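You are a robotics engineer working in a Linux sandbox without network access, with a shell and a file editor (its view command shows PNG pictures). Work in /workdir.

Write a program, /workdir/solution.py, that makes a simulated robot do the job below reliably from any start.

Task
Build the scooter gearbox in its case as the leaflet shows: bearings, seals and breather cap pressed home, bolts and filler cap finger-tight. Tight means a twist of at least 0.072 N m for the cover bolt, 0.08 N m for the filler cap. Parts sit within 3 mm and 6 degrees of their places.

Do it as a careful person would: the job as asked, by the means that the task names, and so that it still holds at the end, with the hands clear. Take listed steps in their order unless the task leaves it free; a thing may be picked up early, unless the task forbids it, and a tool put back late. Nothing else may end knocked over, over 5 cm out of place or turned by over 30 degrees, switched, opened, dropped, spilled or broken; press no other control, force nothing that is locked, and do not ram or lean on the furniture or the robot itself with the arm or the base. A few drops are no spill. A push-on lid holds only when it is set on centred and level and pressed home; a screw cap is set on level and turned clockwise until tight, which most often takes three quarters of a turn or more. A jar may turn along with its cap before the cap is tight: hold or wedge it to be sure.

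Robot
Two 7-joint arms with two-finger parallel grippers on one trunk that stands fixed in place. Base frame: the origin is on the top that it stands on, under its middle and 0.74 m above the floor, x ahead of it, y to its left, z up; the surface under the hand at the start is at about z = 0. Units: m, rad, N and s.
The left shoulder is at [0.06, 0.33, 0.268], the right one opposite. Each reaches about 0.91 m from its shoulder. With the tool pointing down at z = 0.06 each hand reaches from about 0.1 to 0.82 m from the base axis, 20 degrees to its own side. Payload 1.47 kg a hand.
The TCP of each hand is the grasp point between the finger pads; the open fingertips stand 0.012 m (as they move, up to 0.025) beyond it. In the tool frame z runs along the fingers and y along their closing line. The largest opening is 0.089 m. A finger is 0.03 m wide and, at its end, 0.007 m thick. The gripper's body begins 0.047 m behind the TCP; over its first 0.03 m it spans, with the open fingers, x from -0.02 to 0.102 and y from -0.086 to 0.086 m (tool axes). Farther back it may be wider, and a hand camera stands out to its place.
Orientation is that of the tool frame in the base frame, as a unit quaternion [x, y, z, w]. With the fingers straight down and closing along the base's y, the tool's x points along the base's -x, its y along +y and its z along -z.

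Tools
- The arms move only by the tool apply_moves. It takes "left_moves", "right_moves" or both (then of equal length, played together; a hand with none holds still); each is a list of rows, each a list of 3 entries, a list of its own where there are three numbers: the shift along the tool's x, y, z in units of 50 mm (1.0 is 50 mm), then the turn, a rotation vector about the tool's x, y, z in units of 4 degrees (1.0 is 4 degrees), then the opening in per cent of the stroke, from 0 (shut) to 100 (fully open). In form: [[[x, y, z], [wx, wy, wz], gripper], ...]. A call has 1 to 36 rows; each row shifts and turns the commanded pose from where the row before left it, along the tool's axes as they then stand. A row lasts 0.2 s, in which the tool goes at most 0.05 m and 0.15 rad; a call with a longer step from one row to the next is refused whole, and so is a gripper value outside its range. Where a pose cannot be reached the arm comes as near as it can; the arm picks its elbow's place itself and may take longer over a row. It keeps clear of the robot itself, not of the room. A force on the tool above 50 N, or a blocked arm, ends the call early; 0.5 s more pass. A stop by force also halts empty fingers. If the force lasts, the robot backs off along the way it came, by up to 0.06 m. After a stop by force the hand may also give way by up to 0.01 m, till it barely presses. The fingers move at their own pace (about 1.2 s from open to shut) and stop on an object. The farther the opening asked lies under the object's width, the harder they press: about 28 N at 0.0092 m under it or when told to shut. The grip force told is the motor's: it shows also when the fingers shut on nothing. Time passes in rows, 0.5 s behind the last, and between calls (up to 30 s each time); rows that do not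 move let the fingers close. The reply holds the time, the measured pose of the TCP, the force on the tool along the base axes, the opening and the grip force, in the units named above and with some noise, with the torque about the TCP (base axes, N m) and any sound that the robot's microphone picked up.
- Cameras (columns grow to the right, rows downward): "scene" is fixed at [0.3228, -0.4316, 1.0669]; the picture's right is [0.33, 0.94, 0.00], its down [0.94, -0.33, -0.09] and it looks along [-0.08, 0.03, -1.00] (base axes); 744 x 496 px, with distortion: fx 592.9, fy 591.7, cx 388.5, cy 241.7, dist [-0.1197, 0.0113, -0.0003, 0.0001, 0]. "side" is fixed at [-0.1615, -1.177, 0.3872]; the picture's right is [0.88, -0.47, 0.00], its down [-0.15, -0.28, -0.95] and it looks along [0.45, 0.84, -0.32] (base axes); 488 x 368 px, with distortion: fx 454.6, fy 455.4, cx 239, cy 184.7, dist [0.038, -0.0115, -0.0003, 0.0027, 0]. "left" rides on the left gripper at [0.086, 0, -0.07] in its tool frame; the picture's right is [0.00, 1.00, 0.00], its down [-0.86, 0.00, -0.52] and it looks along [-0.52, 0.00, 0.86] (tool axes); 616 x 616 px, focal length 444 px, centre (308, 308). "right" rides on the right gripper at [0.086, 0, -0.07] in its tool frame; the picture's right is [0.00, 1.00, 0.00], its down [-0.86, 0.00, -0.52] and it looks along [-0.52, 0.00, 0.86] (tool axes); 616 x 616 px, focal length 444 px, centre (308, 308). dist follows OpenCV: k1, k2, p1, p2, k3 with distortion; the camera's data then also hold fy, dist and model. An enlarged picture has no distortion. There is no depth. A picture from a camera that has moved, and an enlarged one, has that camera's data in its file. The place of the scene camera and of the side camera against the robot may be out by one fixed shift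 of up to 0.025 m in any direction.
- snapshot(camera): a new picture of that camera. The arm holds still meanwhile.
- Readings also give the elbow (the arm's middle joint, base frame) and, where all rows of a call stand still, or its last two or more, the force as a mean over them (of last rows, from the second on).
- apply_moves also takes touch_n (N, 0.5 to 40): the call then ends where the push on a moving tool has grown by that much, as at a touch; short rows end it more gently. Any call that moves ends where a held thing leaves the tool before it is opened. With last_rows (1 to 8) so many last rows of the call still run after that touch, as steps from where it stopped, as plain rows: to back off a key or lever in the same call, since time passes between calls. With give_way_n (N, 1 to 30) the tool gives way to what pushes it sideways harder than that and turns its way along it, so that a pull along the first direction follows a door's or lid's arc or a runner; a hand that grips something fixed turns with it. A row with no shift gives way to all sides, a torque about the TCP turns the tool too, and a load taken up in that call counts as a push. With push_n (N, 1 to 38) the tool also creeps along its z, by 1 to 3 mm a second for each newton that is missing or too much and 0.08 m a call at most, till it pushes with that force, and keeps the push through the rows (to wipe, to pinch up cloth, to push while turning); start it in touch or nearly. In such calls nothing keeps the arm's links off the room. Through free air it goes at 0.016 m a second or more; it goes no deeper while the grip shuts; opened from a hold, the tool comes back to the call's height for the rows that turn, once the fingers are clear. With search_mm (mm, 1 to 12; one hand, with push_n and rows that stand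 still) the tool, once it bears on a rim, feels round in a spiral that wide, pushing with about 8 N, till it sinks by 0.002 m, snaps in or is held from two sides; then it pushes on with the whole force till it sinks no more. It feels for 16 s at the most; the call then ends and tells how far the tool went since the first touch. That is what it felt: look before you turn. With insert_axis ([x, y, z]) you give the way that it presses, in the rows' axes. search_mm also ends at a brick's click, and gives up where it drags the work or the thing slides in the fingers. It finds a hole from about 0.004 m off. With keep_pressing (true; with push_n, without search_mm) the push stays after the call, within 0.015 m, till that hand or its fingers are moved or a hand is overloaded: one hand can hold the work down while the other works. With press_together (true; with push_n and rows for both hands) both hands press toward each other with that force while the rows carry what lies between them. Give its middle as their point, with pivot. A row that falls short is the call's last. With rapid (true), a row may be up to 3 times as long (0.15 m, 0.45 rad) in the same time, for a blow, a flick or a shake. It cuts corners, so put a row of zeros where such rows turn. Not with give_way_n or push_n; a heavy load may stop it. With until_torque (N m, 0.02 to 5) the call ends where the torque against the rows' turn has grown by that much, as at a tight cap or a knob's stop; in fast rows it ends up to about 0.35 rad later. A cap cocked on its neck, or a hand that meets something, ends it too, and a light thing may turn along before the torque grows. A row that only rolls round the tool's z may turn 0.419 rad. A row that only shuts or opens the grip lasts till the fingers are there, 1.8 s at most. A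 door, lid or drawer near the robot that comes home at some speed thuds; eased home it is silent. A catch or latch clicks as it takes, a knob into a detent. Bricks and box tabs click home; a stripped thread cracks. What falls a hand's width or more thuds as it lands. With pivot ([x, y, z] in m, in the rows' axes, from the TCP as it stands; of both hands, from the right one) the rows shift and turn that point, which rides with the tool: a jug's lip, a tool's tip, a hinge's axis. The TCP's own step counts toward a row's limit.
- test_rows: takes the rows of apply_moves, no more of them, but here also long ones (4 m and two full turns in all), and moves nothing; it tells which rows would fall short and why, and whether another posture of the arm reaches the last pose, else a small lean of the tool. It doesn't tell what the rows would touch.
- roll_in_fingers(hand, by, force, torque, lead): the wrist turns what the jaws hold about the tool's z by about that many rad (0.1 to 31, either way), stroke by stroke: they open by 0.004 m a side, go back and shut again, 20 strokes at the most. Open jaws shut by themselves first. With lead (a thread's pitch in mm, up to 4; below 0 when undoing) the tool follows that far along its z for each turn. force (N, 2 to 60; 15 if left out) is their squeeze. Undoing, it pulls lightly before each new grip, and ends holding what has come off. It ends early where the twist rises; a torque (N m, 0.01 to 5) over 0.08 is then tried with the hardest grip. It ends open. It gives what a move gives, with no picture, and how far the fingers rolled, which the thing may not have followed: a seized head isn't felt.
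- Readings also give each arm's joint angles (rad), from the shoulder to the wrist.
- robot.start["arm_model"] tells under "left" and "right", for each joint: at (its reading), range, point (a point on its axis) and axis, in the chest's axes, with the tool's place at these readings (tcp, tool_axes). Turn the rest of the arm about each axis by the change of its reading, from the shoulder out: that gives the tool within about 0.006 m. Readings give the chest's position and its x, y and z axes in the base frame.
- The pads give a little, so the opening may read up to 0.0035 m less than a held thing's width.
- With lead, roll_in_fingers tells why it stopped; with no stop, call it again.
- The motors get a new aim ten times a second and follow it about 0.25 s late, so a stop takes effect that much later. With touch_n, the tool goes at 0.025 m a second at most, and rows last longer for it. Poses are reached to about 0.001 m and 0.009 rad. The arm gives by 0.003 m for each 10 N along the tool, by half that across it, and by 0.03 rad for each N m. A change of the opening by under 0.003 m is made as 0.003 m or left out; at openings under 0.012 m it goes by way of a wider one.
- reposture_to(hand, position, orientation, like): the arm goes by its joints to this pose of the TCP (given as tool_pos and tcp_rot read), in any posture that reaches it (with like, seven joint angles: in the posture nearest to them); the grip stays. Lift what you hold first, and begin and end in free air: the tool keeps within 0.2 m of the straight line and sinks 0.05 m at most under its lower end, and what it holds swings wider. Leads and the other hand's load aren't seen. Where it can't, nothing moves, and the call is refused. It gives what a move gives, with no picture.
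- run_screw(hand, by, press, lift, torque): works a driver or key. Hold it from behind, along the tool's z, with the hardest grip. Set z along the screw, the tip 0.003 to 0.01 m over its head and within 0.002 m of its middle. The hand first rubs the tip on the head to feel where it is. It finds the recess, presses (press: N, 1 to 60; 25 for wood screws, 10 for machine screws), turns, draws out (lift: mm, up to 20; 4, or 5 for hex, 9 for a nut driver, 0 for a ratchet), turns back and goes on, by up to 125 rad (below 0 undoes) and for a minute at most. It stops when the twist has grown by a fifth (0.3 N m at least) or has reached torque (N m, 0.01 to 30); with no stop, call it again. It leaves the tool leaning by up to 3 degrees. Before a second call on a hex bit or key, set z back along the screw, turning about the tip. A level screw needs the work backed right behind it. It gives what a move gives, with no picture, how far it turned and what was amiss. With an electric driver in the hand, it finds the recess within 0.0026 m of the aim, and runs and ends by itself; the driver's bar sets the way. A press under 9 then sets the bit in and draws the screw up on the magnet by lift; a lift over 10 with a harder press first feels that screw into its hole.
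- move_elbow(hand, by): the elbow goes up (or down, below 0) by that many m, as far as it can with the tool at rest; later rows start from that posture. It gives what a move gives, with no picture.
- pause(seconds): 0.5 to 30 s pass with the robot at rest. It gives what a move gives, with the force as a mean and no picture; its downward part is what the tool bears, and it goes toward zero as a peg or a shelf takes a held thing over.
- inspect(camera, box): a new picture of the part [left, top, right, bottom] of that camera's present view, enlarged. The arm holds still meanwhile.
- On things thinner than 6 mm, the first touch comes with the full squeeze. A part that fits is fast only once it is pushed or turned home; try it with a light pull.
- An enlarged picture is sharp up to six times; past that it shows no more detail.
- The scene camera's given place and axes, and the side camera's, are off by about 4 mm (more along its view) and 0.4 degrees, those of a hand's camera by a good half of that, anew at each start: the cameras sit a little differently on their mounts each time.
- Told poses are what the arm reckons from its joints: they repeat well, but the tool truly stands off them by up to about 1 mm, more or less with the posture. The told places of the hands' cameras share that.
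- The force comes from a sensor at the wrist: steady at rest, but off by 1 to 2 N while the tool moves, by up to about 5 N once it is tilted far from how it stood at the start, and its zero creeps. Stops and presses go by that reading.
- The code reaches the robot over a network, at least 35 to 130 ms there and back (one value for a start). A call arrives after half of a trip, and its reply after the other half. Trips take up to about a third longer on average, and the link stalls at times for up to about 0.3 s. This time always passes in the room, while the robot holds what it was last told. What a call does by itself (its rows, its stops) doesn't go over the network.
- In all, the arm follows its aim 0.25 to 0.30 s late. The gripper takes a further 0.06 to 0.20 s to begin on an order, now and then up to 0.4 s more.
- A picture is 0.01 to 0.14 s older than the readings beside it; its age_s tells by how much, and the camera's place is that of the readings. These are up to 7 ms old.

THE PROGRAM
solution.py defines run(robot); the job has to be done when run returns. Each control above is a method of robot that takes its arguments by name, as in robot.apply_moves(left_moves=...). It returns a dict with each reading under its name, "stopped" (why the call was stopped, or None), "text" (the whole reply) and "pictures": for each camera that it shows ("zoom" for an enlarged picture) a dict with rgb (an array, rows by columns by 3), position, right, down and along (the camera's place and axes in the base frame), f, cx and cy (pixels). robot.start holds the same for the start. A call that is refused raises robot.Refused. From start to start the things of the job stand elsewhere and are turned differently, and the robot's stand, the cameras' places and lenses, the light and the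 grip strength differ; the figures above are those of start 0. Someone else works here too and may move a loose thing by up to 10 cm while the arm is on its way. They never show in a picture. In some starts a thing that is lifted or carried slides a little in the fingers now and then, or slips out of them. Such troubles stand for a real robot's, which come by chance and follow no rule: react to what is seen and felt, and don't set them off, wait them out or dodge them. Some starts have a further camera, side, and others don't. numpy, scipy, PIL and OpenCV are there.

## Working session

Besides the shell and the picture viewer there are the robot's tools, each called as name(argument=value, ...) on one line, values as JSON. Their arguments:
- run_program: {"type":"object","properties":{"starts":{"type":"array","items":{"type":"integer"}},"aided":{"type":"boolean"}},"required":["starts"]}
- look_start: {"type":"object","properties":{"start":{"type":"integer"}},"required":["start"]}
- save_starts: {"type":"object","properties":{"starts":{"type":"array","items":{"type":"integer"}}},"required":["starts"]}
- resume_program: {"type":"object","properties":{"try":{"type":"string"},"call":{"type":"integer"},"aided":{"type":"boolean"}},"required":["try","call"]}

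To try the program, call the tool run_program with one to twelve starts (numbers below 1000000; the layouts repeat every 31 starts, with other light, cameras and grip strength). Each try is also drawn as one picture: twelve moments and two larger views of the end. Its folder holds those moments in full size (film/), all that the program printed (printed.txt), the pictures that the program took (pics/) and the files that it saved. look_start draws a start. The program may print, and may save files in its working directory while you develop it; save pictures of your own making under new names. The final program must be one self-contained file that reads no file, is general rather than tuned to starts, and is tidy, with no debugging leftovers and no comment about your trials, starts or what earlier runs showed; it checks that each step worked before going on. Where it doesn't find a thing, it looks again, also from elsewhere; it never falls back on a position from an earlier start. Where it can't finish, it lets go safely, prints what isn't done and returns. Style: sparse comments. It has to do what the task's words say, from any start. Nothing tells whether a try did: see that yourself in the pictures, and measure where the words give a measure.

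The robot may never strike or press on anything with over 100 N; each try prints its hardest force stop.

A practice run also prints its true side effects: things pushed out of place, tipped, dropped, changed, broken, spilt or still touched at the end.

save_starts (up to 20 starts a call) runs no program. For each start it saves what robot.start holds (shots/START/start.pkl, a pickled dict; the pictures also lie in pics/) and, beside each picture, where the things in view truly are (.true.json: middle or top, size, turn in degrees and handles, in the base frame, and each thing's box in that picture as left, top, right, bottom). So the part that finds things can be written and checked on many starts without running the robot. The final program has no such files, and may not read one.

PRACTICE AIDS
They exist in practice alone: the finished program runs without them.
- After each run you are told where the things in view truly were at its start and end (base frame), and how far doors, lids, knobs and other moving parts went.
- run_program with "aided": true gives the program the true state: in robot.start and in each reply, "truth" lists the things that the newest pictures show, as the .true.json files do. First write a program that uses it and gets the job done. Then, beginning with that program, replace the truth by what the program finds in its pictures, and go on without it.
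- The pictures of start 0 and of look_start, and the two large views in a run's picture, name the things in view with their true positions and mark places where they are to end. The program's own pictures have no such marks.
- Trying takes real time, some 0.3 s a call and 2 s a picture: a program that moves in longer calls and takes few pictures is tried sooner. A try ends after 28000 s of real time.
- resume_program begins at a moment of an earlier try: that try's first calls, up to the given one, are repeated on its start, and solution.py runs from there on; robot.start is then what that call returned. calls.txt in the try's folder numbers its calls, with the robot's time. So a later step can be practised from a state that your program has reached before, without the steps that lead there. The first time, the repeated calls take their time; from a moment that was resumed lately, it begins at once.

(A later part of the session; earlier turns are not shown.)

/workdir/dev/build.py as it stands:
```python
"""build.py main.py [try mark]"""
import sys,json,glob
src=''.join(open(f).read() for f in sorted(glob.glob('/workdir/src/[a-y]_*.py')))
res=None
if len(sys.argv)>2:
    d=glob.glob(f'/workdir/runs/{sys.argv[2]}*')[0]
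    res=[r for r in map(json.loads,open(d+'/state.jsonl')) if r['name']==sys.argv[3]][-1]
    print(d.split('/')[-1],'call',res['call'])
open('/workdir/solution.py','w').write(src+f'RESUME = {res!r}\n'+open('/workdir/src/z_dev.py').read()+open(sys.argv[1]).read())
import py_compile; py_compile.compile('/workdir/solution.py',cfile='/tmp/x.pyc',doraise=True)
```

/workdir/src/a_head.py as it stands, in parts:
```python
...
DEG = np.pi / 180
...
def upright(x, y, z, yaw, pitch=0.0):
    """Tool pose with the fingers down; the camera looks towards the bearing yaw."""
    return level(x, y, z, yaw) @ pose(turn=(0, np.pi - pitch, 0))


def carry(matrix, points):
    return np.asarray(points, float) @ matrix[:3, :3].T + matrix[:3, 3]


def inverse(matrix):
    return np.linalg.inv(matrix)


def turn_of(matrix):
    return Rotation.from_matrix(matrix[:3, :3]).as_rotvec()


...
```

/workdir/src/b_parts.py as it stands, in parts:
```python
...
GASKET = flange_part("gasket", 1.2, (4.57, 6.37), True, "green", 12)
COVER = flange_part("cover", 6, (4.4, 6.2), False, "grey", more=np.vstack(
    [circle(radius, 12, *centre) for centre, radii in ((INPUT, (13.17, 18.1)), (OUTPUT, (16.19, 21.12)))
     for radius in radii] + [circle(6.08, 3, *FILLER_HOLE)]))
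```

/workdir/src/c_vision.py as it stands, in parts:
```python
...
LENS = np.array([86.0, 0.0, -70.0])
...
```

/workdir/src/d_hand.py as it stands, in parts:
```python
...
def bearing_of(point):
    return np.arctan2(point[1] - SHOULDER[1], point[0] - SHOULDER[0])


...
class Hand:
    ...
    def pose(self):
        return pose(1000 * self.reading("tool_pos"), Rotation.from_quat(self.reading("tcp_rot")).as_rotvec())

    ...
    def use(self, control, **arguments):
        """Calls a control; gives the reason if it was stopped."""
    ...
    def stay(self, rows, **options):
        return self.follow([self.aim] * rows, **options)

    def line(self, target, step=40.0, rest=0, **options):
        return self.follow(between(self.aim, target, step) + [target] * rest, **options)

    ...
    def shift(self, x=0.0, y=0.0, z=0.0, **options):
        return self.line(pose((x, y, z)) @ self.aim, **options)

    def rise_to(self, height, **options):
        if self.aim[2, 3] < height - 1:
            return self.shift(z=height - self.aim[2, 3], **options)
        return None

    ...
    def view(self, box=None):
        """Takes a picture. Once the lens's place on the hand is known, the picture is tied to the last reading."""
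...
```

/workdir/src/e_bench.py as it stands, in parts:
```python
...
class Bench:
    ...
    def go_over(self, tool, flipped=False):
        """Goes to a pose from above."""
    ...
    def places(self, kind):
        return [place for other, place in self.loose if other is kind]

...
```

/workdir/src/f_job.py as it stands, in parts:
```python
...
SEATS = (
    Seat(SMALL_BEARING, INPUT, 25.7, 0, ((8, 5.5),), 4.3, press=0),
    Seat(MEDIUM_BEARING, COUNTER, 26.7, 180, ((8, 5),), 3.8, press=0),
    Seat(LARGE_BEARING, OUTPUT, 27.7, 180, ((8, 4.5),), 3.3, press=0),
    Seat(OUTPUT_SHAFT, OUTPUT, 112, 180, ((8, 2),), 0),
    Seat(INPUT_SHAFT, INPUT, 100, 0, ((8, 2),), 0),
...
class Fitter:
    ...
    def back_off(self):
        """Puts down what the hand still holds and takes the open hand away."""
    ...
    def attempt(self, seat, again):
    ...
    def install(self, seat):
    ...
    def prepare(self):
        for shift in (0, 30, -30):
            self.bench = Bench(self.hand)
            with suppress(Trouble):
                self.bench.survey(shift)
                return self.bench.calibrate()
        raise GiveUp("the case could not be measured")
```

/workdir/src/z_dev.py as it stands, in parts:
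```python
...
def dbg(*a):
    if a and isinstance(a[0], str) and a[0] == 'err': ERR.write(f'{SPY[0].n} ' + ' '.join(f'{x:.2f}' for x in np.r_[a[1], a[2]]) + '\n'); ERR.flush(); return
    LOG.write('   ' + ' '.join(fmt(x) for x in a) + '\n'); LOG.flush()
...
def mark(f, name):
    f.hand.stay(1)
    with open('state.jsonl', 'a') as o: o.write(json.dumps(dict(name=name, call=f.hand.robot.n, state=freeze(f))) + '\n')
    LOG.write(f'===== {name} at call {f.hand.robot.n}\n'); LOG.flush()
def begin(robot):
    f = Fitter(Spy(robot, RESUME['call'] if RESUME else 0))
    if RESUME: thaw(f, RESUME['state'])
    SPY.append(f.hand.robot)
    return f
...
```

```bash
cd /workdir && cat >> src/z_dev.py <<'EOF'

FUSE = [None]
_follow = Hand.follow
def follow(self, path, **options):
    """Forced drops for practice: the fingers open after so many rows of a carry."""
    if FUSE[0] is None or not self.holds: return _follow(self, path, **options)
    if len(path) + 2 < FUSE[0] and sys._getframe(2).f_code.co_name != 'line_up':
        FUSE[0] -= len(path) + 2
        return _follow(self, path, **options)
    cut = int(np.clip(FUSE[0] - 1, 0, len(path) - 1)); FUSE[0] = None
    path = list(path[:cut + 3]) + [path[min(cut + 2, len(path) - 1)]] * 2
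    poses = [self.aim] + path
    rows = [[list(np.round(s[:3, 3] / 50, 6)), list(np.round(turn_of(s) / (4 * DEG), 6)), 0.0 if i < cut else min(100.0, (self.holds + 12) / .888)]
            for i, s in enumerate(inverse(a) @ b for a, b in zip(poses, poses[1:]))]
    holds, self.holds = self.holds, 0.0
    self.use('apply_moves', right_moves=rows[:36]); self.aim = self.pose
    self.use('apply_moves', right_moves=[[[0, 0, 0], [0, 0, 0], min(100.0, (holds + 12) / .888)]] * 3)
    self.asked = self.opening
    dbg('DROPPED', poses[min(cut + 2, len(poses) - 1)][:3, 3])
    self.holds = 999; self.stay(1)
Hand.follow = follow
def dice(robot):
    return np.random.default_rng(zlib.crc32(robot.start['pictures']['scene']['rgb'].tobytes()))
EOF
cat > dev/drops.py <<'EOF'
def run(robot):
    f = begin(robot); hand = f.hand; bench = f.bench
    rng = dice(robot)
    left = Hand(hand.robot, 'left')
    left.rise_to(390); left.line(upright(320,170,400,-20*DEG))
    f.prepare(); bench = f.bench
    mark(f, 's0')
    first = int(rng.choice([0, 3, 3, 5, 7, 7, 12, 12]))
    dbg('FIRST', first)
    out = open('drops.jsonl', 'w')
    try:
        for n, seat in enumerate(SEATS):
            dbg('#####', n, seat.kind.name)
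            if n < first:
                f.install(seat); mark(f, f's{n + 1}'); continue
            if seat.kind in (GASKET, COVER) and first != 7: continue
            FUSE[0] = rng.integers(5, 40); f.home = None
            try: f.attempt(seat, False)
            except Trouble as e: dbg('TROUBLE', e)
            except GiveUp as e: dbg('GIVEUP', e); continue
            bench.wanted[seat.kind] -= 1
            if FUSE[0] is not None:
                FUSE[0] = None; f.back_off(); bench.loose = [t for t in bench.loose if t[1] is not (bench.places(seat.kind) + [None])[0]]; continue
            x, y, z = hand.xyz
            hand.holds = 0; hand.asked = 88; hand.shift(z=30)
            calls = []
            for turn in (60, -60):
                yaw = bearing_of((x, y)) + np.pi + turn * DEG
                tool = upright(0, 0, 0, yaw, -15 * DEG)
                lens = np.array([x - 85 * np.cos(yaw), y - 85 * np.sin(yaw), 330])
                bench.go_over(pose(lens - carry(tool, LENS)) @ tool)
                hand.view((143, 100, 473, 430)); calls.append(hand.robot.n)
                hand.view(); calls.append(hand.robot.n)
            out.write(json.dumps(dict(n=n, kind=seat.kind.name, first=first, at=[x, y, z], calls=calls)) + '\n'); out.flush()
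        print('done', first)
    except (GiveUp, Trouble) as e:
        print('gave up at', n, e); dbg('GAVE UP', e)
EOF
python dev/build.py dev/drops.py
```

```text
(no output)
```

run_program(starts=[500,501,502,503,504,505,506,507,508,509], aided=true)

```text
start 500: the program ran to its end; ended at 1019 s after 795 calls; force stops 0; side effects: none; picture: runs/034_start500/film.png
truly, at the start (base frame, m): input shaft middle [0.436, -0.334, 0.047], turned -100.0 degrees; countershaft middle [0.421, -0.418, 0.032], turned -100.0 degrees; output shaft middle [0.407, -0.502, 0.052], turned -100.0 degrees; final gear middle [0.238, -0.627, 0.011], turned -94.0 degrees; thrust washer middle [0.348, -0.591, 0.015], turned -104.0 degrees; hollow dowel middle [0.168, -0.754, 0.009], turned -73.0 degrees; hollow dowel middle [0.16, -0.612, 0.009], turned -83.0 degrees; case gasket middle [0.36, -0.117, 0.013], turned -79.0 degrees; gearbox cover middle [0.17, -0.163, 0.009], turned -99.0 degrees; small ball bearing middle [0.091, -0.494, 0.005], turned -99.0 degrees; medium ball bearing middle [0.133, -0.683, 0.006], turned -69.0 degrees; large ball bearing middle [0.023, -0.671, 0.006], turned -119.0 degrees; cover bolt middle [0.411, -0.611, 0.018], turned -80.0 degrees; cover bolt middle [0.417, -0.647, 0.018], turned -80.0 degrees; cover bolt middle [0.423, -0.682, 0.018], turned -80.0 degrees; cover bolt middle [0.429, -0.718, 0.018], turned -80.0 degrees
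truly, at the end (base frame, m): input shaft middle [0.24, -0.373, 0.059], turned -100.0 degrees; countershaft middle [0.24, -0.423, 0.045], turned -110.0 degrees; output shaft middle [0.24, -0.477, 0.066], turned -110.0 degrees; final gear middle [0.24, -0.477, 0.054], turned -71.0 degrees; thrust washer middle [0.24, -0.423, 0.059], turned -98.0 degrees; hollow dowel middle [0.179, -0.475, 0.065], turned -48.0 degrees; hollow dowel middle [0.298, -0.413, 0.065], turned -28.0 degrees; case gasket middle [0.239, -0.432, 0.065], turned -90.0 degrees; gearbox cover middle [0.239, -0.432, 0.075], turned -90.0 degrees; small ball bearing middle [0.24, -0.373, 0.021], turned -167.0 degrees; medium ball bearing middle [0.24, -0.423, 0.022], turned -17.0 degrees; large ball bearing middle [0.24, -0.477, 0.022], turned -60.0 degrees; cover bolt middle [0.41, -0.612, 0.018], turned -76.0 degrees; cover bolt middle [0.328, -0.568, 0.009], turned 77.0 degrees; cover bolt middle [0.195, -0.518, 0.072], turned -54.0 degrees; cover bolt middle [0.473, -0.599, 0.007], turned 168.0 degrees
the fingers missed the cover; starting over
done 12

start 501: the program crashed; ended at 327 s after 166 calls; force stops 0; side effects: none; picture: runs/034_start501/film.png
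truly, at the start (base frame, m): input shaft middle [0.409, -0.348, 0.047], turned -96.0 degrees; countershaft middle [0.401, -0.432, 0.032], turned -96.0 degrees; output shaft middle [0.393, -0.517, 0.052], turned -96.0 degrees; final gear middle [0.248, -0.641, 0.011], turned -70.0 degrees; thrust washer middle [0.348, -0.602, 0.015], turned -86.0 degrees; hollow dowel middle [0.213, -0.725, 0.009], turned -108.0 degrees; hollow dowel middle [0.286, -0.724, 0.009], turned -74.0 degrees; case gasket middle [0.361, -0.119, 0.013], turned -79.0 degrees; gearbox cover middle [0.179, -0.164, 0.009], turned -93.0 degrees; small ball bearing middle [0.023, -0.497, 0.005], turned -113.0 degrees; medium ball bearing middle [0.127, -0.682, 0.006], turned -116.0 degrees; large ball bearing middle [0.054, -0.651, 0.006], turned -65.0 degrees; cover bolt middle [0.414, -0.602, 0.018], turned -89.0 degrees; cover bolt middle [0.415, -0.638, 0.018], turned -89.0 degrees; cover bolt middle [0.416, -0.674, 0.018], turned -89.0 degrees; cover bolt middle [0.416, -0.71, 0.018], turned -89.0 degrees
truly, at the end (base frame, m): input shaft middle [0.409, -0.348, 0.047], turned -96.0 degrees; countershaft middle [0.401, -0.432, 0.032], turned -96.0 degrees; output shaft middle [0.393, -0.517, 0.052], turned -96.0 degrees; final gear middle [0.248, -0.641, 0.011], turned -70.0 degrees; thrust washer middle [0.348, -0.602, 0.015], turned -86.0 degrees; hollow dowel middle [0.213, -0.725, 0.009], turned -108.0 degrees; hollow dowel middle [0.286, -0.724, 0.009], turned -74.0 degrees; case gasket middle [0.361, -0.119, 0.013], turned -79.0 degrees; gearbox cover middle [0.179, -0.164, 0.009], turned -93.0 degrees; small ball bearing middle [0.011, -0.443, 0.005], turned -113.0 degrees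; medium ball bearing middle [0.127, -0.682, 0.006], turned -116.0 degrees; large ball bearing middle [0.054, -0.651, 0.006], turned -65.0 degrees; cover bolt middle [0.414, -0.602, 0.018], turned -89.0 degrees; cover bolt middle [0.415, -0.638, 0.018], turned -89.0 degrees; cover bolt middle [0.416, -0.674, 0.018], turned -89.0 degrees; cover bolt middle [0.416, -0.71, 0.018], turned -89.0 degrees
the fingers missed the small bearing; starting over
Traceback (most recent call last):
  File "solution.py", line 1495, in run
    f.install(seat); mark(f, f's{n + 1}'); continue
    ~~~~~~~~~^^^^^^
  File "solution.py", line 1349, in install
    self.attempt(seat, number > 0)
    ~~~~~~~~~~~~^^^^^^^^^^^^^^^^^^
  File "solution.py", line 1328, in attempt
    self.pick(seat)
    ~~~~~~~~~^^^^^^
  File "solution.py", line 1066, in pick
    self.lift(kind, *self.origin)
    ~~~~~~~~~^^^^^^^^^^^^^^^^^^^^
  File "solution.py", line 1072, in lift
    or hand.line(tool, step=3, rest=1, touch_n=5)):
       ~~~~~~~~~^^^^^^^^^^^^^^^^^^^^^^^^^^^^^^^^^
  File "solution.py", line 657, in line
    return self.follow(between(self.aim, target, step) + [target] * rest, **options)
           ~~~~~~~~~~~^^^^^^^^^^^^^^^^^^^^^^^^^^^^^^^^^^^^^^^^^^^^^^^^^^^^^^^^^^^^^^
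  File "solution.py", line 1463, in follow
    if FUSE[0] is None or not self.holds: return _follow(self, path, **options)
                                                 ~~~~~~~^^^^^^^^^^^^^^^^^^^^^^^
  File "solution.py", line 639, in follow
    stopped = self.use("apply_moves", **{f"{self.side}_moves": rows}, **options)
  File "solution.py", line 624, in use
    self.reply = getattr(self.robot, control)(**arguments)
                 ~~~~~~~~~~~~~~~~~~~~~~~~~~~~^^^^^^^^^^^^^
  File "solution.py", line 1388, in call
    try: r = getattr(self._r, name)(**k)
             ~~~~~~~~~~~~~~~~~~~~~~^^^^^
Refused: row 1 steps farther than a row can; nothing moved

start 502: the program ran to its end; ended at 900 s after 746 calls; force stops 0; side effects: gb filler on the floor; picture: runs/034_start502/film.png
truly, at the start (base frame, m): input shaft middle [0.416, -0.34, 0.047], turned -76.0 degrees; countershaft middle [0.437, -0.423, 0.032], turned -76.0 degrees; output shaft middle [0.458, -0.505, 0.052], turned -76.0 degrees; final gear middle [0.285, -0.608, 0.011], turned -93.0 degrees; thrust washer middle [0.467, -0.593, 0.015], turned -82.0 degrees; hollow dowel middle [0.255, -0.717, 0.009], turned -68.0 degrees; hollow dowel middle [0.226, -0.679, 0.009], turned -62.0 degrees; case gasket middle [0.428, -0.163, 0.013], turned -95.0 degrees; gearbox cover middle [0.227, -0.181, 0.009], turned -81.0 degrees; small ball bearing middle [0.178, -0.51, 0.005], turned -81.0 degrees; medium ball bearing middle [0.144, -0.664, 0.006], turned -104.0 degrees; large ball bearing middle [0.182, -0.735, 0.006], turned -109.0 degrees; cover bolt middle [0.463, -0.665, 0.018], turned -91.0 degrees; cover bolt middle [0.462, -0.701, 0.018], turned -91.0 degrees; cover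 bolt middle [0.462, -0.737, 0.018], turned -91.0 degrees; cover bolt middle [0.461, -0.773, 0.018], turned -91.0 degrees
truly, at the end (base frame, m): input shaft middle [0.29, -0.373, 0.059], turned -85.0 degrees; countershaft middle [0.29, -0.423, 0.045], turned -80.0 degrees; output shaft middle [0.29, -0.477, 0.066], turned -86.0 degrees; final gear middle [0.29, -0.477, 0.054], turned -71.0 degrees; thrust washer middle [0.29, -0.423, 0.059], turned -98.0 degrees; hollow dowel middle [0.229, -0.475, 0.065], turned -43.0 degrees; hollow dowel middle [0.348, -0.413, 0.065], turned -17.0 degrees; case gasket middle [0.289, -0.432, 0.065], turned -90.0 degrees; gearbox cover middle [0.288, -0.432, 0.075], turned -90.0 degrees; small ball bearing middle [0.29, -0.373, 0.021], turned -170.0 degrees; medium ball bearing middle [0.29, -0.423, 0.022], turned -54.0 degrees; large ball bearing middle [0.29, -0.477, 0.022], turned -68.0 degrees; cover bolt middle [0.255, -0.343, 0.072], turned -61.0 degrees; cover bolt middle [0.335, -0.518, 0.072], turned -55.0 degrees; cover bolt middle [0.245, -0.518, 0.072], turned -99.0 degrees; cover bolt middle [0.387, -0.346, 0.015], turned -5.0 degrees
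done 12

start 503: the program ran to its end; ended at 991 s after 694 calls; force stops 0; side effects: none; picture: runs/034_start503/film.png
truly, at the start (base frame, m): input shaft middle [0.385, -0.353, 0.047], turned -77.0 degrees; countershaft middle [0.405, -0.435, 0.032], turned -77.0 degrees; output shaft middle [0.425, -0.518, 0.052], turned -77.0 degrees; final gear middle [0.236, -0.642, 0.011], turned -72.0 degrees; thrust washer middle [0.354, -0.595, 0.015], turned -99.0 degrees; hollow dowel middle [0.238, -0.725, 0.009], turned -80.0 degrees; hollow dowel middle [0.321, -0.728, 0.009], turned -107.0 degrees; case gasket middle [0.339, -0.105, 0.013], turned -89.0 degrees; gearbox cover middle [0.122, -0.148, 0.009], turned -91.0 degrees; small ball bearing middle [0.128, -0.544, 0.005], turned -106.0 degrees; medium ball bearing middle [0.066, -0.597, 0.006], turned -89.0 degrees; large ball bearing middle [0.059, -0.656, 0.006], turned -96.0 degrees; cover bolt middle [0.412, -0.606, 0.018], turned -87.0 degrees; cover bolt middle [0.414, -0.642, 0.018], turned -87.0 degrees; cover bolt middle [0.416, -0.678, 0.018], turned -87.0 degrees; cover bolt middle [0.418, -0.714, 0.018], turned -87.0 degrees
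truly, at the end (base frame, m): input shaft middle [0.241, -0.373, 0.059], turned -87.0 degrees; countershaft middle [0.24, -0.423, 0.045], turned -80.0 degrees; output shaft middle [0.24, -0.477, 0.066], turned -86.0 degrees; final gear middle [0.24, -0.477, 0.054], turned -49.0 degrees; thrust washer middle [0.24, -0.423, 0.067], turned -84.0 degrees; hollow dowel middle [0.299, -0.414, 0.07], turned 6.0 degrees; hollow dowel middle [0.188, -0.478, 0.07], turned -116.0 degrees; case gasket middle [0.208, -0.445, 0.064], turned -102.0 degrees; gearbox cover middle [0.239, -0.432, 0.085], turned -91.0 degrees; small ball bearing middle [0.24, -0.373, 0.021], turned 165.0 degrees; medium ball bearing middle [0.24, -0.423, 0.022], turned -50.0 degrees; large ball bearing middle [0.24, -0.477, 0.022], turned -46.0 degrees; cover bolt middle [0.356, -0.405, 0.007], turned 48.0 degrees; cover bolt middle [0.417, -0.465, 0.021], turned -109.0 degrees; cover bolt middle [0.194, -0.518, 0.077], turned -33.0 degrees; cover bolt middle [0.419, -0.714, 0.018], turned -97.0 degrees
the part slipped out of the fingers; starting over
done 7

start 504: the program ran to its end; ended at 912 s after 683 calls; force stops 0; side effects: none; picture: runs/034_start504/film.png
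truly, at the start (base frame, m): input shaft middle [0.396, -0.318, 0.047], turned -99.0 degrees; countershaft middle [0.384, -0.402, 0.032], turned -99.0 degrees; output shaft middle [0.371, -0.486, 0.052], turned -99.0 degrees; final gear middle [0.255, -0.629, 0.011], turned -92.0 degrees; thrust washer middle [0.358, -0.577, 0.015], turned -96.0 degrees; hollow dowel middle [0.153, -0.705, 0.009], turned -87.0 degrees; hollow dowel middle [0.205, -0.708, 0.009], turned -100.0 degrees; case gasket middle [0.367, -0.17, 0.013], turned -91.0 degrees; gearbox cover middle [0.15, -0.144, 0.009], turned -99.0 degrees; small ball bearing middle [0.04, -0.525, 0.005], turned -102.0 degrees; medium ball bearing middle [0.132, -0.649, 0.006], turned -88.0 degrees; large ball bearing middle [0.118, -0.752, 0.006], turned -92.0 degrees; cover bolt middle [0.414, -0.562, 0.018], turned -91.0 degrees; cover bolt middle [0.414, -0.598, 0.018], turned -91.0 degrees; cover bolt middle [0.413, -0.634, 0.018], turned -91.0 degrees; cover bolt middle [0.412, -0.67, 0.018], turned -91.0 degrees
truly, at the end (base frame, m): input shaft middle [0.24, -0.373, 0.059], turned -119.0 degrees; countershaft middle [0.24, -0.423, 0.045], turned -110.0 degrees; output shaft middle [0.24, -0.477, 0.066], turned -108.0 degrees; final gear middle [0.24, -0.477, 0.054], turned -80.0 degrees; thrust washer middle [0.24, -0.423, 0.067], turned -84.0 degrees; hollow dowel middle [0.252, -0.563, 0.006], turned -25.0 degrees; hollow dowel middle [0.178, -0.477, 0.07], turned -82.0 degrees; case gasket middle [0.236, -0.436, 0.071], turned -90.0 degrees; gearbox cover middle [0.16, -0.125, 0.009], turned -99.0 degrees; small ball bearing middle [0.24, -0.373, 0.021], turned -22.0 degrees; medium ball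 bearing middle [0.24, -0.423, 0.022], turned -39.0 degrees; large ball bearing middle [0.24, -0.477, 0.022], turned -53.0 degrees; cover bolt middle [0.209, -0.318, 0.017], turned 32.0 degrees; cover bolt middle [0.413, -0.599, 0.018], turned -94.0 degrees; cover bolt middle [0.235, -0.588, 0.007], turned 18.0 degrees; cover bolt middle [0.472, -0.529, 0.007], turned -74.0 degrees
done 7

start 505: the program ran to its end; ended at 1001 s after 768 calls; force stops 0; side effects: none; picture: runs/034_start505/film.png
truly, at the start (base frame, m): input shaft middle [0.444, -0.337, 0.047], turned -90.0 degrees; countershaft middle [0.445, -0.422, 0.032], turned -90.0 degrees; output shaft middle [0.445, -0.507, 0.052], turned -90.0 degrees; final gear middle [0.3, -0.619, 0.011], turned -102.0 degrees; thrust washer middle [0.399, -0.598, 0.015], turned -83.0 degrees; hollow dowel middle [0.211, -0.641, 0.009], turned -95.0 degrees; hollow dowel middle [0.196, -0.739, 0.009], turned -59.0 degrees; case gasket middle [0.384, -0.112, 0.013], turned -88.0 degrees; gearbox cover middle [0.174, -0.143, 0.009], turned -54.0 degrees; small ball bearing middle [0.181, -0.529, 0.005], turned -101.0 degrees; medium ball bearing middle [0.075, -0.544, 0.006], turned -120.0 degrees; large ball bearing middle [0.13, -0.679, 0.006], turned -89.0 degrees; cover bolt middle [0.483, -0.631, 0.018], turned -80.0 degrees; cover bolt middle [0.489, -0.666, 0.018], turned -80.0 degrees; cover bolt middle [0.495, -0.702, 0.018], turned -80.0 degrees; cover bolt middle [0.501, -0.737, 0.018], turned -80.0 degrees
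truly, at the end (base frame, m): input shaft middle [0.29, -0.373, 0.059], turned -100.0 degrees; countershaft middle [0.29, -0.423, 0.045], turned -100.0 degrees; output shaft middle [0.29, -0.477, 0.066], turned -100.0 degrees; final gear middle [0.291, -0.477, 0.054], turned -89.0 degrees; thrust washer middle [0.291, -0.423, 0.059], turned -88.0 degrees; hollow dowel middle [0.348, -0.413, 0.065], turned -50.0 degrees; hollow dowel middle [0.229, -0.475, 0.065], turned -23.0 degrees; case gasket middle [0.289, -0.432, 0.065], turned -90.0 degrees; gearbox cover middle [0.289, -0.432, 0.074], turned -90.0 degrees; small ball bearing middle [0.29, -0.373, 0.021], turned -41.0 degrees; medium ball bearing middle [0.29, -0.423, 0.022], turned -61.0 degrees; large ball bearing middle [0.29, -0.477, 0.022], turned -39.0 degrees; cover bolt middle [0.166, -0.4, 0.007], turned -90.0 degrees; cover bolt middle [0.489, -0.666, 0.018], turned -70.0 degrees; cover bolt middle [0.267, -0.554, 0.01], turned 144.0 degrees; cover bolt middle [0.5, -0.479, 0.007], turned 37.0 degrees
the fingers missed the small bearing; starting over
done 12

start 506: the program ran to its end; ended at 910 s after 689 calls; force stops 0; side effects: none; picture: runs/034_start506/film.png
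truly, at the start (base frame, m): input shaft middle [0.432, -0.319, 0.047], turned -90.0 degrees; countershaft middle [0.432, -0.404, 0.032], turned -90.0 degrees; output shaft middle [0.433, -0.489, 0.052], turned -90.0 degrees; final gear middle [0.249, -0.617, 0.011], turned -102.0 degrees; thrust washer middle [0.355, -0.595, 0.015], turned -118.0 degrees; hollow dowel middle [0.151, -0.611, 0.009], turned -85.0 degrees; hollow dowel middle [0.189, -0.729, 0.009], turned -82.0 degrees; case gasket middle [0.39, -0.154, 0.013], turned -93.0 degrees; gearbox cover middle [0.211, -0.195, 0.009], turned -79.0 degrees; small ball bearing middle [0.065, -0.482, 0.005], turned -94.0 degrees; medium ball bearing middle [0.093, -0.587, 0.006], turned -112.0 degrees; large ball bearing middle [0.017, -0.626, 0.006], turned -94.0 degrees; cover bolt middle [0.417, -0.64, 0.018], turned -76.0 degrees; cover bolt middle [0.426, -0.675, 0.018], turned -76.0 degrees; cover bolt middle [0.435, -0.71, 0.018], turned -76.0 degrees; cover bolt middle [0.444, -0.745, 0.018], turned -76.0 degrees
truly, at the end (base frame, m): input shaft middle [0.24, -0.373, 0.059], turned -100.0 degrees; countershaft middle [0.24, -0.423, 0.045], turned -30.0 degrees; output shaft middle [0.24, -0.477, 0.066], turned -90.0 degrees; final gear middle [0.24, -0.477, 0.054], turned -90.0 degrees; thrust washer middle [0.335, -0.54, 0.001], turned -142.0 degrees; hollow dowel middle [0.298, -0.413, 0.071], turned -32.0 degrees; hollow dowel middle [0.179, -0.475, 0.072], turned -60.0 degrees; case gasket middle [0.327, -0.238, 0.012], turned -117.0 degrees; gearbox cover middle [0.211, -0.196, 0.009], turned -79.0 degrees; small ball bearing middle [0.24, -0.373, 0.021], turned -4.0 degrees; medium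 ball bearing middle [0.24, -0.423, 0.022], turned -51.0 degrees; large ball bearing middle [0.24, -0.477, 0.022], turned -35.0 degrees; cover bolt middle [0.348, -0.385, 0.007], turned -130.0 degrees; cover bolt middle [0.289, -0.522, 0.078], turned -40.0 degrees; cover bolt middle [0.22, -0.507, 0.065], turned -36.0 degrees; cover bolt middle [0.272, -0.393, 0.031], turned 26.0 degrees
done 7

start 507: the program ran to its end; ended at 751 s after 533 calls; force stops 0; side effects: gb filler on the floor; picture: runs/034_start507/film.png
truly, at the start (base frame, m): input shaft middle [0.434, -0.336, 0.047], turned -86.0 degrees; countershaft middle [0.44, -0.421, 0.032], turned -86.0 degrees; output shaft middle [0.446, -0.506, 0.052], turned -86.0 degrees; final gear middle [0.294, -0.617, 0.011], turned -93.0 degrees; thrust washer middle [0.406, -0.58, 0.015], turned -98.0 degrees; hollow dowel middle [0.353, -0.696, 0.009], turned -119.0 degrees; hollow dowel middle [0.206, -0.64, 0.009], turned -91.0 degrees; case gasket middle [0.432, -0.177, 0.013], turned -92.0 degrees; gearbox cover middle [0.234, -0.186, 0.009], turned -96.0 degrees; small ball bearing middle [0.146, -0.521, 0.005], turned -84.0 degrees; medium ball bearing middle [0.142, -0.648, 0.006], turned -78.0 degrees; large ball bearing middle [0.213, -0.744, 0.006], turned -55.0 degrees; cover bolt middle [0.46, -0.588, 0.018], turned -90.0 degrees; cover bolt middle [0.46, -0.624, 0.018], turned -90.0 degrees; cover bolt middle [0.46, -0.66, 0.018], turned -90.0 degrees; cover bolt middle [0.46, -0.696, 0.018], turned -90.0 degrees
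truly, at the end (base frame, m): input shaft middle [0.29, -0.373, 0.059], turned -96.0 degrees; countershaft middle [0.44, -0.421, 0.032], turned -86.0 degrees; output shaft middle [0.29, -0.477, 0.066], turned -96.0 degrees; final gear middle [0.286, -0.67, 0.011], turned -94.0 degrees; thrust washer middle [0.309, -0.412, 0.027], turned -154.0 degrees; hollow dowel middle [0.229, -0.474, 0.071], turned -110.0 degrees; hollow dowel middle [0.348, -0.412, 0.071], turned -36.0 degrees; case gasket middle [0.432, -0.177, 0.013], turned -92.0 degrees; gearbox cover middle [0.234, -0.186, 0.009], turned -96.0 degrees; small ball bearing middle [0.29, -0.373, 0.021], turned -64.0 degrees; medium ball bearing middle [0.29, -0.423, 0.022], turned -28.0 degrees; large ball bearing middle [0.29, -0.477, 0.022], turned -14.0 degrees; cover bolt middle [0.268, -0.34, 0.07], turned -78.0 degrees; cover bolt middle [0.277, -0.421, 0.039], turned 84.0 degrees; cover bolt middle [0.245, -0.518, 0.072], turned -41.0 degrees; cover bolt middle [0.461, -0.696, 0.018], turned -92.0 degrees
done 5

start 508: the program ran to its end; ended at 896 s after 678 calls; force stops 0; side effects: none; picture: runs/034_start508/film.png
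truly, at the start (base frame, m): input shaft middle [0.427, -0.325, 0.047], turned -70.0 degrees; countershaft middle [0.455, -0.406, 0.032], turned -70.0 degrees; output shaft middle [0.483, -0.486, 0.052], turned -70.0 degrees; final gear middle [0.312, -0.645, 0.011], turned -82.0 degrees; thrust washer middle [0.404, -0.594, 0.015], turned -88.0 degrees; hollow dowel middle [0.293, -0.728, 0.009], turned -90.0 degrees; hollow dowel middle [0.231, -0.741, 0.009], turned -90.0 degrees; case gasket middle [0.424, -0.124, 0.013], turned -99.0 degrees; gearbox cover middle [0.144, -0.16, 0.009], turned -79.0 degrees; small ball bearing middle [0.226, -0.61, 0.005], turned -64.0 degrees; medium ball bearing middle [0.078, -0.566, 0.006], turned -56.0 degrees; large ball bearing middle [0.121, -0.693, 0.006], turned -123.0 degrees; cover bolt middle [0.456, -0.61, 0.018], turned -90.0 degrees; cover bolt middle [0.456, -0.646, 0.018], turned -90.0 degrees; cover bolt middle [0.456, -0.682, 0.018], turned -90.0 degrees; cover bolt middle [0.456, -0.718, 0.018], turned -90.0 degrees
truly, at the end (base frame, m): input shaft middle [0.29, -0.373, 0.059], turned -80.0 degrees; countershaft middle [0.29, -0.423, 0.045], turned -80.0 degrees; output shaft middle [0.29, -0.477, 0.066], turned -71.0 degrees; final gear middle [0.29, -0.477, 0.054], turned -60.0 degrees; thrust washer middle [0.29, -0.423, 0.059], turned -93.0 degrees; hollow dowel middle [0.242, -0.756, 0.006], turned -59.0 degrees; hollow dowel middle [0.23, -0.741, 0.009], turned -96.0 degrees; case gasket middle [0.287, -0.432, 0.065], turned -91.0 degrees; gearbox cover middle [0.275, -0.148, 0.009], turned -83.0 degrees; small ball bearing middle [0.29, -0.373, 0.021], turned 7.0 degrees; medium ball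 bearing middle [0.29, -0.423, 0.022], turned 1.0 degrees; large ball bearing middle [0.29, -0.477, 0.022], turned -72.0 degrees; cover bolt middle [0.188, -0.312, 0.007], turned -31.0 degrees; cover bolt middle [0.312, -0.505, 0.066], turned -87.0 degrees; cover bolt middle [0.115, -0.519, 0.007], turned -48.0 degrees; cover bolt middle [0.395, -0.46, 0.007], turned 69.0 degrees
the fingers missed the medium bearing; starting over
done 7

start 509: the program ran to its end; ended at 863 s after 631 calls; force stops 0; side effects: none; picture: runs/034_start509/film.png
truly, at the start (base frame, m): input shaft middle [0.42, -0.361, 0.047], turned -73.0 degrees; countershaft middle [0.445, -0.442, 0.032], turned -73.0 degrees; output shaft middle [0.47, -0.523, 0.052], turned -73.0 degrees; final gear middle [0.286, -0.636, 0.011], turned -77.0 degrees; thrust washer middle [0.408, -0.604, 0.015], turned -91.0 degrees; hollow dowel middle [0.239, -0.747, 0.009], turned -75.0 degrees; hollow dowel middle [0.306, -0.717, 0.009], turned -98.0 degrees; case gasket middle [0.416, -0.178, 0.013], turned -95.0 degrees; gearbox cover middle [0.22, -0.184, 0.009], turned -99.0 degrees; small ball bearing middle [0.126, -0.533, 0.005], turned -110.0 degrees; medium ball bearing middle [0.117, -0.594, 0.006], turned -80.0 degrees; large ball bearing middle [0.166, -0.736, 0.006], turned -91.0 degrees; cover bolt middle [0.451, -0.67, 0.018], turned -78.0 degrees; cover bolt middle [0.458, -0.705, 0.018], turned -78.0 degrees; cover bolt middle [0.466, -0.74, 0.018], turned -78.0 degrees; cover bolt middle [0.473, -0.775, 0.018], turned -78.0 degrees
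truly, at the end (base frame, m): input shaft middle [0.29, -0.373, 0.059], turned -83.0 degrees; countershaft middle [0.29, -0.423, 0.045], turned -80.0 degrees; output shaft middle [0.29, -0.477, 0.066], turned -80.0 degrees; final gear middle [0.29, -0.477, 0.054], turned -60.0 degrees; thrust washer middle [0.29, -0.423, 0.059], turned -83.0 degrees; hollow dowel middle [0.348, -0.412, 0.071], turned -20.0 degrees; hollow dowel middle [0.227, -0.476, 0.07], turned -89.0 degrees; case gasket middle [0.414, -0.213, 0.016], turned -104.0 degrees; gearbox cover middle [0.303, -0.176, 0.016], turned -98.0 degrees; small ball bearing middle [0.29, -0.373, 0.021], turned -62.0 degrees; medium ball bearing middle [0.29, -0.423, 0.022], turned -19.0 degrees; large ball bearing middle [0.29, -0.477, 0.022], turned -56.0 degrees; cover bolt middle [0.265, -0.381, 0.042], turned 72.0 degrees; cover bolt middle [0.458, -0.705, 0.018], turned -75.0 degrees; cover bolt middle [0.245, -0.518, 0.072], turned -52.0 degrees; cover bolt middle [0.316, -0.35, 0.069], turned 112.0 degrees
done 7
```

```bash
cd /workdir; for r in 501 505 508 500; do echo == $r; grep -B9 -m1 "TROUBLE the fingers missed" runs/034_start$r/log.txt | sed -E 's/ +/ /g' | cut -c1-330; done; tail -8 runs/034_start501/log.txt | sed -E 's/ +/ /g' | cut -c1-330; grep -c "out of reach" runs/034*/log.txt
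```

```text
== 501
57 repost -> t=106 p=[ 17.5 -540.3 210.2] yaw=-179.9 tilt=[-0. 0.2] F=[ 0.1 0. -0.2] T=[0. 0.02 0. ] o=43.3/0
58 apply_ r2 d=[ 8.9 -43.5 0. ] w=[0. 0. 0.] g=43.6 -> t=107 p=[ 25.8 -496.8 210.1] yaw=179.9 tilt=[-0.1 0. ] F=[-0.1 0. -0.4] T=[ 0. -0.03 0. ] o=43.3/0
59 apply_ r5 d=[ 0. 0. 130.5] w=[0. 0. 0.] g=43.6 -> t=109 p=[ 25.7 -497.1 79.9] yaw=179.9 tilt=[-0.1 0. ] F=[ 0. -0.1 0. ] T=[0.02 0. 0. ] o=43.3/0
60 inspec box=[222, 219, 393, 390]
 look small bearing [-2.56 0.28 -0.05] -0.05 0.95
61 apply_ r3 d=[-2.6 -0.3 33. ] w=[0. 0. 0.] g=43.6 touch_n=5 -> t=111 p=[ 23.3 -496.9 46.6] yaw=179.9 tilt=[-0.2 0. ] F=[0. 0.3 0.1] T=[-0.04 0.01 0. ] o=43.3/0
62 apply_ r7 d=[ 0. 0. 17.5] w=[0. 0. 0.] g=43.6 touch_n=5 -> t=113 p=[ 23.4 -496.7 29.4] yaw=179.9 tilt=[-0.1 0. ] F=[-0.2 0.1 0. ] T=[-0.01 -0.03 0. ] o=43.3/0
63 apply_ r2 d=[0. 0. 0.] w=[0. 0. 0.] g=0.0 -> t=115 p=[ 23.3 -496.7 29.3] yaw=179.9 tilt=[-0.1 0. ] F=[-0.1 0.3 0. ] T=[-0.04 -0.03 0. ] o=0.0/20
 grip 0.00 [-0.04 0.16 0.33] [-0.1 0.3 0. ]
 TROUBLE the fingers missed the small bearing
== 505
52 apply_ r3 d=[ 0. 0. -80.] w=[0. 0. 0.] g=43.6 -> t=91 p=[ 288.7 -428.9 210.7] yaw=21.7 tilt=[ 0.1 -0.3] F=[ 0. 0.1 -0.3] T=[-0.03 0. 0. ] o=44.0/0
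53 repost -> t=94 p=[ 181. -526.1 210.2] yaw=50.2 tilt=[-0. 0.1] F=[ 0.2 0.2 -0.2] T=[-0.03 0.04 -0.01] o=44.0/0
54 apply_ r5 d=[ 0. 0. 130.5] w=[0. 0. 0.] g=43.6 -> t=95 p=[ 181.1 -526. 80. ] yaw=50.1 tilt=[-0. 0.1] F=[0.1 0. 0.1] T=[-0.01 0.01 -0.01] o=44.0/0
55 inspec box=[221, 220, 392, 391]
 look small bearing [-0.52 -2.58 -0.2 ] -0.20 0.99
56 apply_ r3 d=[ 2.3 -1.3 33.2] w=[0. 0. 0.] g=43.6 touch_n=5 -> t=98 p=[ 180.3 -527.9 46.3] yaw=50.1 tilt=[-0. 0.1] F=[0. 0.1 0.1] T=[-0.02 0.01 -0.01] o=44.0/0
57 apply_ r7 d=[ 0. 0. 17.5] w=[0. 0. 0.] g=43.6 touch_n=5 -> t=100 p=[ 180.8 -528.5 28.7] yaw=50.1 tilt=[-0. 0.1] F=[ 0.2 -0.1 0.2] T=[ 0.01 0.02 -0.01] o=44.0/0
58 apply_ r2 d=[0. 0. 0.] w=[0. 0. 0.] g=0.0 -> t=101 p=[ 180.8 -528.6 28.7] yaw=50.1 tilt=[-0. 0.1] F=[0.1 0. 0.1] T=[ 0. 0.02 -0.01] o=0.0/18
 grip 0.00 [-0.17 0.12 -0.12] [0.1 0. 0.1]
 TROUBLE the fingers missed the small bearing
== 508
94 apply_ r3 d=[ -0.1 0.1 -114.3] w=[0. 0. 0.] g=46.6 -> t=138 p=[ 289.9 -372.3 209.3] yaw=-89.8 tilt=[0.2 0.3] F=[-0.1 0.5 -0.4] T=[-0.06 -0.04 0. ] o=46.5/0
95 repost -> t=143 p=[ 78.9 -566. 210. ] yaw=29.9 tilt=[ 0.1 -0.1] F=[ 0. -0.3 -0.3] T=[ 0.05 -0.01 0. ] o=46.5/0
96 apply_ r5 d=[ 0. 0. 129.7] w=[0. 0. 0.] g=46.6 -> t=144 p=[ 79.1 -565.7 80.3] yaw=30.1 tilt=[ 0.1 -0.1] F=[-0.1 -0.2 -0.3] T=[ 0.03 -0.03 0. ] o=46.5/0
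97 inspec box=[216, 215, 397, 396]
 look medium bearing [-1.22 -0.62 -0.12] -0.12 0.94
98 apply_ r3 d=[ 1.3 0.1 33.1] w=[0. 0. 0.] g=46.6 touch_n=5 -> t=146 p=[ 78.5 -566.4 47.4] yaw=30.1 tilt=[ 0.1 -0.1] F=[-0.2 -0.3 0. ] T=[ 0.02 -0.04 0. ] o=46.5/0
99 apply_ r8 d=[ 0. 0. 18.] w=[0. 0. 0.] g=46.6 touch_n=5 -> t=148 p=[ 78.5 -566.5 29.2] yaw=30.1 tilt=[ 0.1 -0.1] F=[-0.3 -0.1 -0.2] T=[ 0.01 -0.05 -0.01] o=46.5/0
100 apply_ r2 d=[0. 0. 0.] w=[0. 0. 0.] g=0.0 -> t=150 p=[ 78.5 -566.5 29.2] yaw=30.1 tilt=[ 0.1 -0.1] F=[-0.2 -0.2 -0.1] T=[ 0.02 -0.03 0. ] o=0.0/16
 grip 0.00 [ 0.31 0.34 -0.01] [-0.2 -0.2 -0.1]
 TROUBLE the fingers missed the medium bearing
== 500
497 repost -> t=628 p=[ 202. -168.6 210. ] yaw=-8.5 tilt=[ 0.1 -0.2] F=[-0.7 -0.3 -0.4] T=[ 0.03 -0.11 0. ] o=54.2/0
498 apply_ r2 d=[ 28.9 -45.1 0. ] w=[0. 0. 0.] g=54.2 -> t=628 p=[ 167.3 -208.8 210.2] yaw=-8.5 tilt=[ 0.2 -0. ] F=[-0.6 -0.2 0. ] T=[ 0.02 -0.09 -0.01] o=54.2/0
499 apply_ r3 d=[ 0. 0. 70.3] w=[0. 0. 0.] g=54.2 -> t=630 p=[ 166.5 -209.3 140.4] yaw=-8.5 tilt=[ 0.1 -0.1] F=[-0.6 -0.4 0.2] T=[ 0.05 -0.1 -0.01] o=54.2/0
500 inspec box=[135, 1, 616, 482]
 look cover [-1.66 -0.35 -0.84] -0.84 0.99
501 apply_ r7 d=[ 1.4 -0.6 95.6] w=[ 0. 0. -0.2] g=54.2 touch_n=5 -> t=634 p=[ 165.8 -209.5 44. ] yaw=-8.4 tilt=[-0. -0.2] F=[-0.5 -0.2 0.1] T=[ 0.02 -0.08 0. ] o=54.2/0
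502 apply_ r6 d=[ 0. 0. 13.5] w=[0. 0. 0.] g=54.2 touch_n=5 -> t=636 p=[ 165.5 -209.5 30.9] yaw=-8.4 tilt=[-0.1 -0.1] F=[-0.4 -0.2 0. ] T=[ 0.02 -0.07 0. ] o=54.2/0
503 apply_ r2 d=[0. 0. 0.] w=[0. 0. 0.] g=0.0 -> t=638 p=[ 165.4 -209.5 30.9] yaw=-8.4 tilt=[-0.1 -0.1] F=[-0.6 -0.5 0.1] T=[ 0.06 -0.1 0. ] o=0.0/20
 grip 0.00 [ 0.11 -0.25 0.25] [-0.6 -0.5 0.1]
 TROUBLE the fingers missed the cover
160 repost -> t=322 p=[ -22.5 -528. 210. ] yaw=69.9 tilt=[0. 0.2] F=[-0.1 0.1 0.2] T=[-0.01 -0.02 -0.01] o=6.1/0
161 apply_ r3 d=[-92.6 -4.3 0. ] w=[0. 0. 0.] g=43.6 -> t=323 p=[ 10.3 -448.6 209.9] yaw=69.9 tilt=[0. 0.] F=[0.3 0.2 0.1] T=[-0.03 0.02 0. ] o=44.1/0 || right hand out of reach, approached as far as the arm can: row 3 (row 3: the arm would meet the robot's body; short by 0.006 m and 0.0 rad)
162 apply_ r5 d=[ -6.3 -0.4 130.4] w=[ 0. 0. -0.1] g=43.6 -> t=324 p=[ 10.3 -448.6 209.8] yaw=69.9 tilt=[0. 0.2] F=[ 0.2 -0.1 0.2] T=[0.01 0.02 0. ] o=44.1/0 || right hand out of reach, approached as far as the arm can: row 1 (row 1: the arm would meet the robot's body; short by 0.033 m and 0.0 rad)
163 inspec box=[255, 156, 358, 259]
 look small bearing [-1.38 0.16 -0.13] -0.13 1.00
164 apply_ r11 d=[ -5.7 0.9 163.4] w=[ 0. 0.2 -0.1] g=43.6 touch_n=5 -> t=326 p=[ 10.1 -447.3 184.1] yaw=69.9 tilt=[-0. 0.3] F=[0. 0. 0.3] T=[ 0. -0.01 -0.01] o=44.1/0 || right hand out of reach, approached as far as the arm can: row 2 (row 2: the arm would meet the robot's body; short by 0.004 m and 0.0 rad)
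165 apply_ r36 d=[ -3.1 0.1 107.5] w=[ 0.1 0.2 -0.1] g=43.6 touch_n=5 -> t=327 p=[ 10.2 -447.4 184.3] yaw=70.0 tilt=[0. 0.2] F=[0.2 0.2 0.2] T=[-0.03 0.02 -0.01] o=44.1/0 || right hand out of reach, approached as far as the arm can: row 1 (row 1: the arm would meet the robot's body; short by 0.003 m and 0.0 rad)
165 apply_moves REFUSED row 1 steps farther than a row can; nothing moved
runs/034_start500/log.txt:0
runs/034_start501/log.txt:4
runs/034_start502/log.txt:0
runs/034_start503/log.txt:0
runs/034_start504/log.txt:0
runs/034_start505/log.txt:0
runs/034_start506/log.txt:0
runs/034_start507/log.txt:0
runs/034_start508/log.txt:0
runs/034_start509/log.txt:0
```

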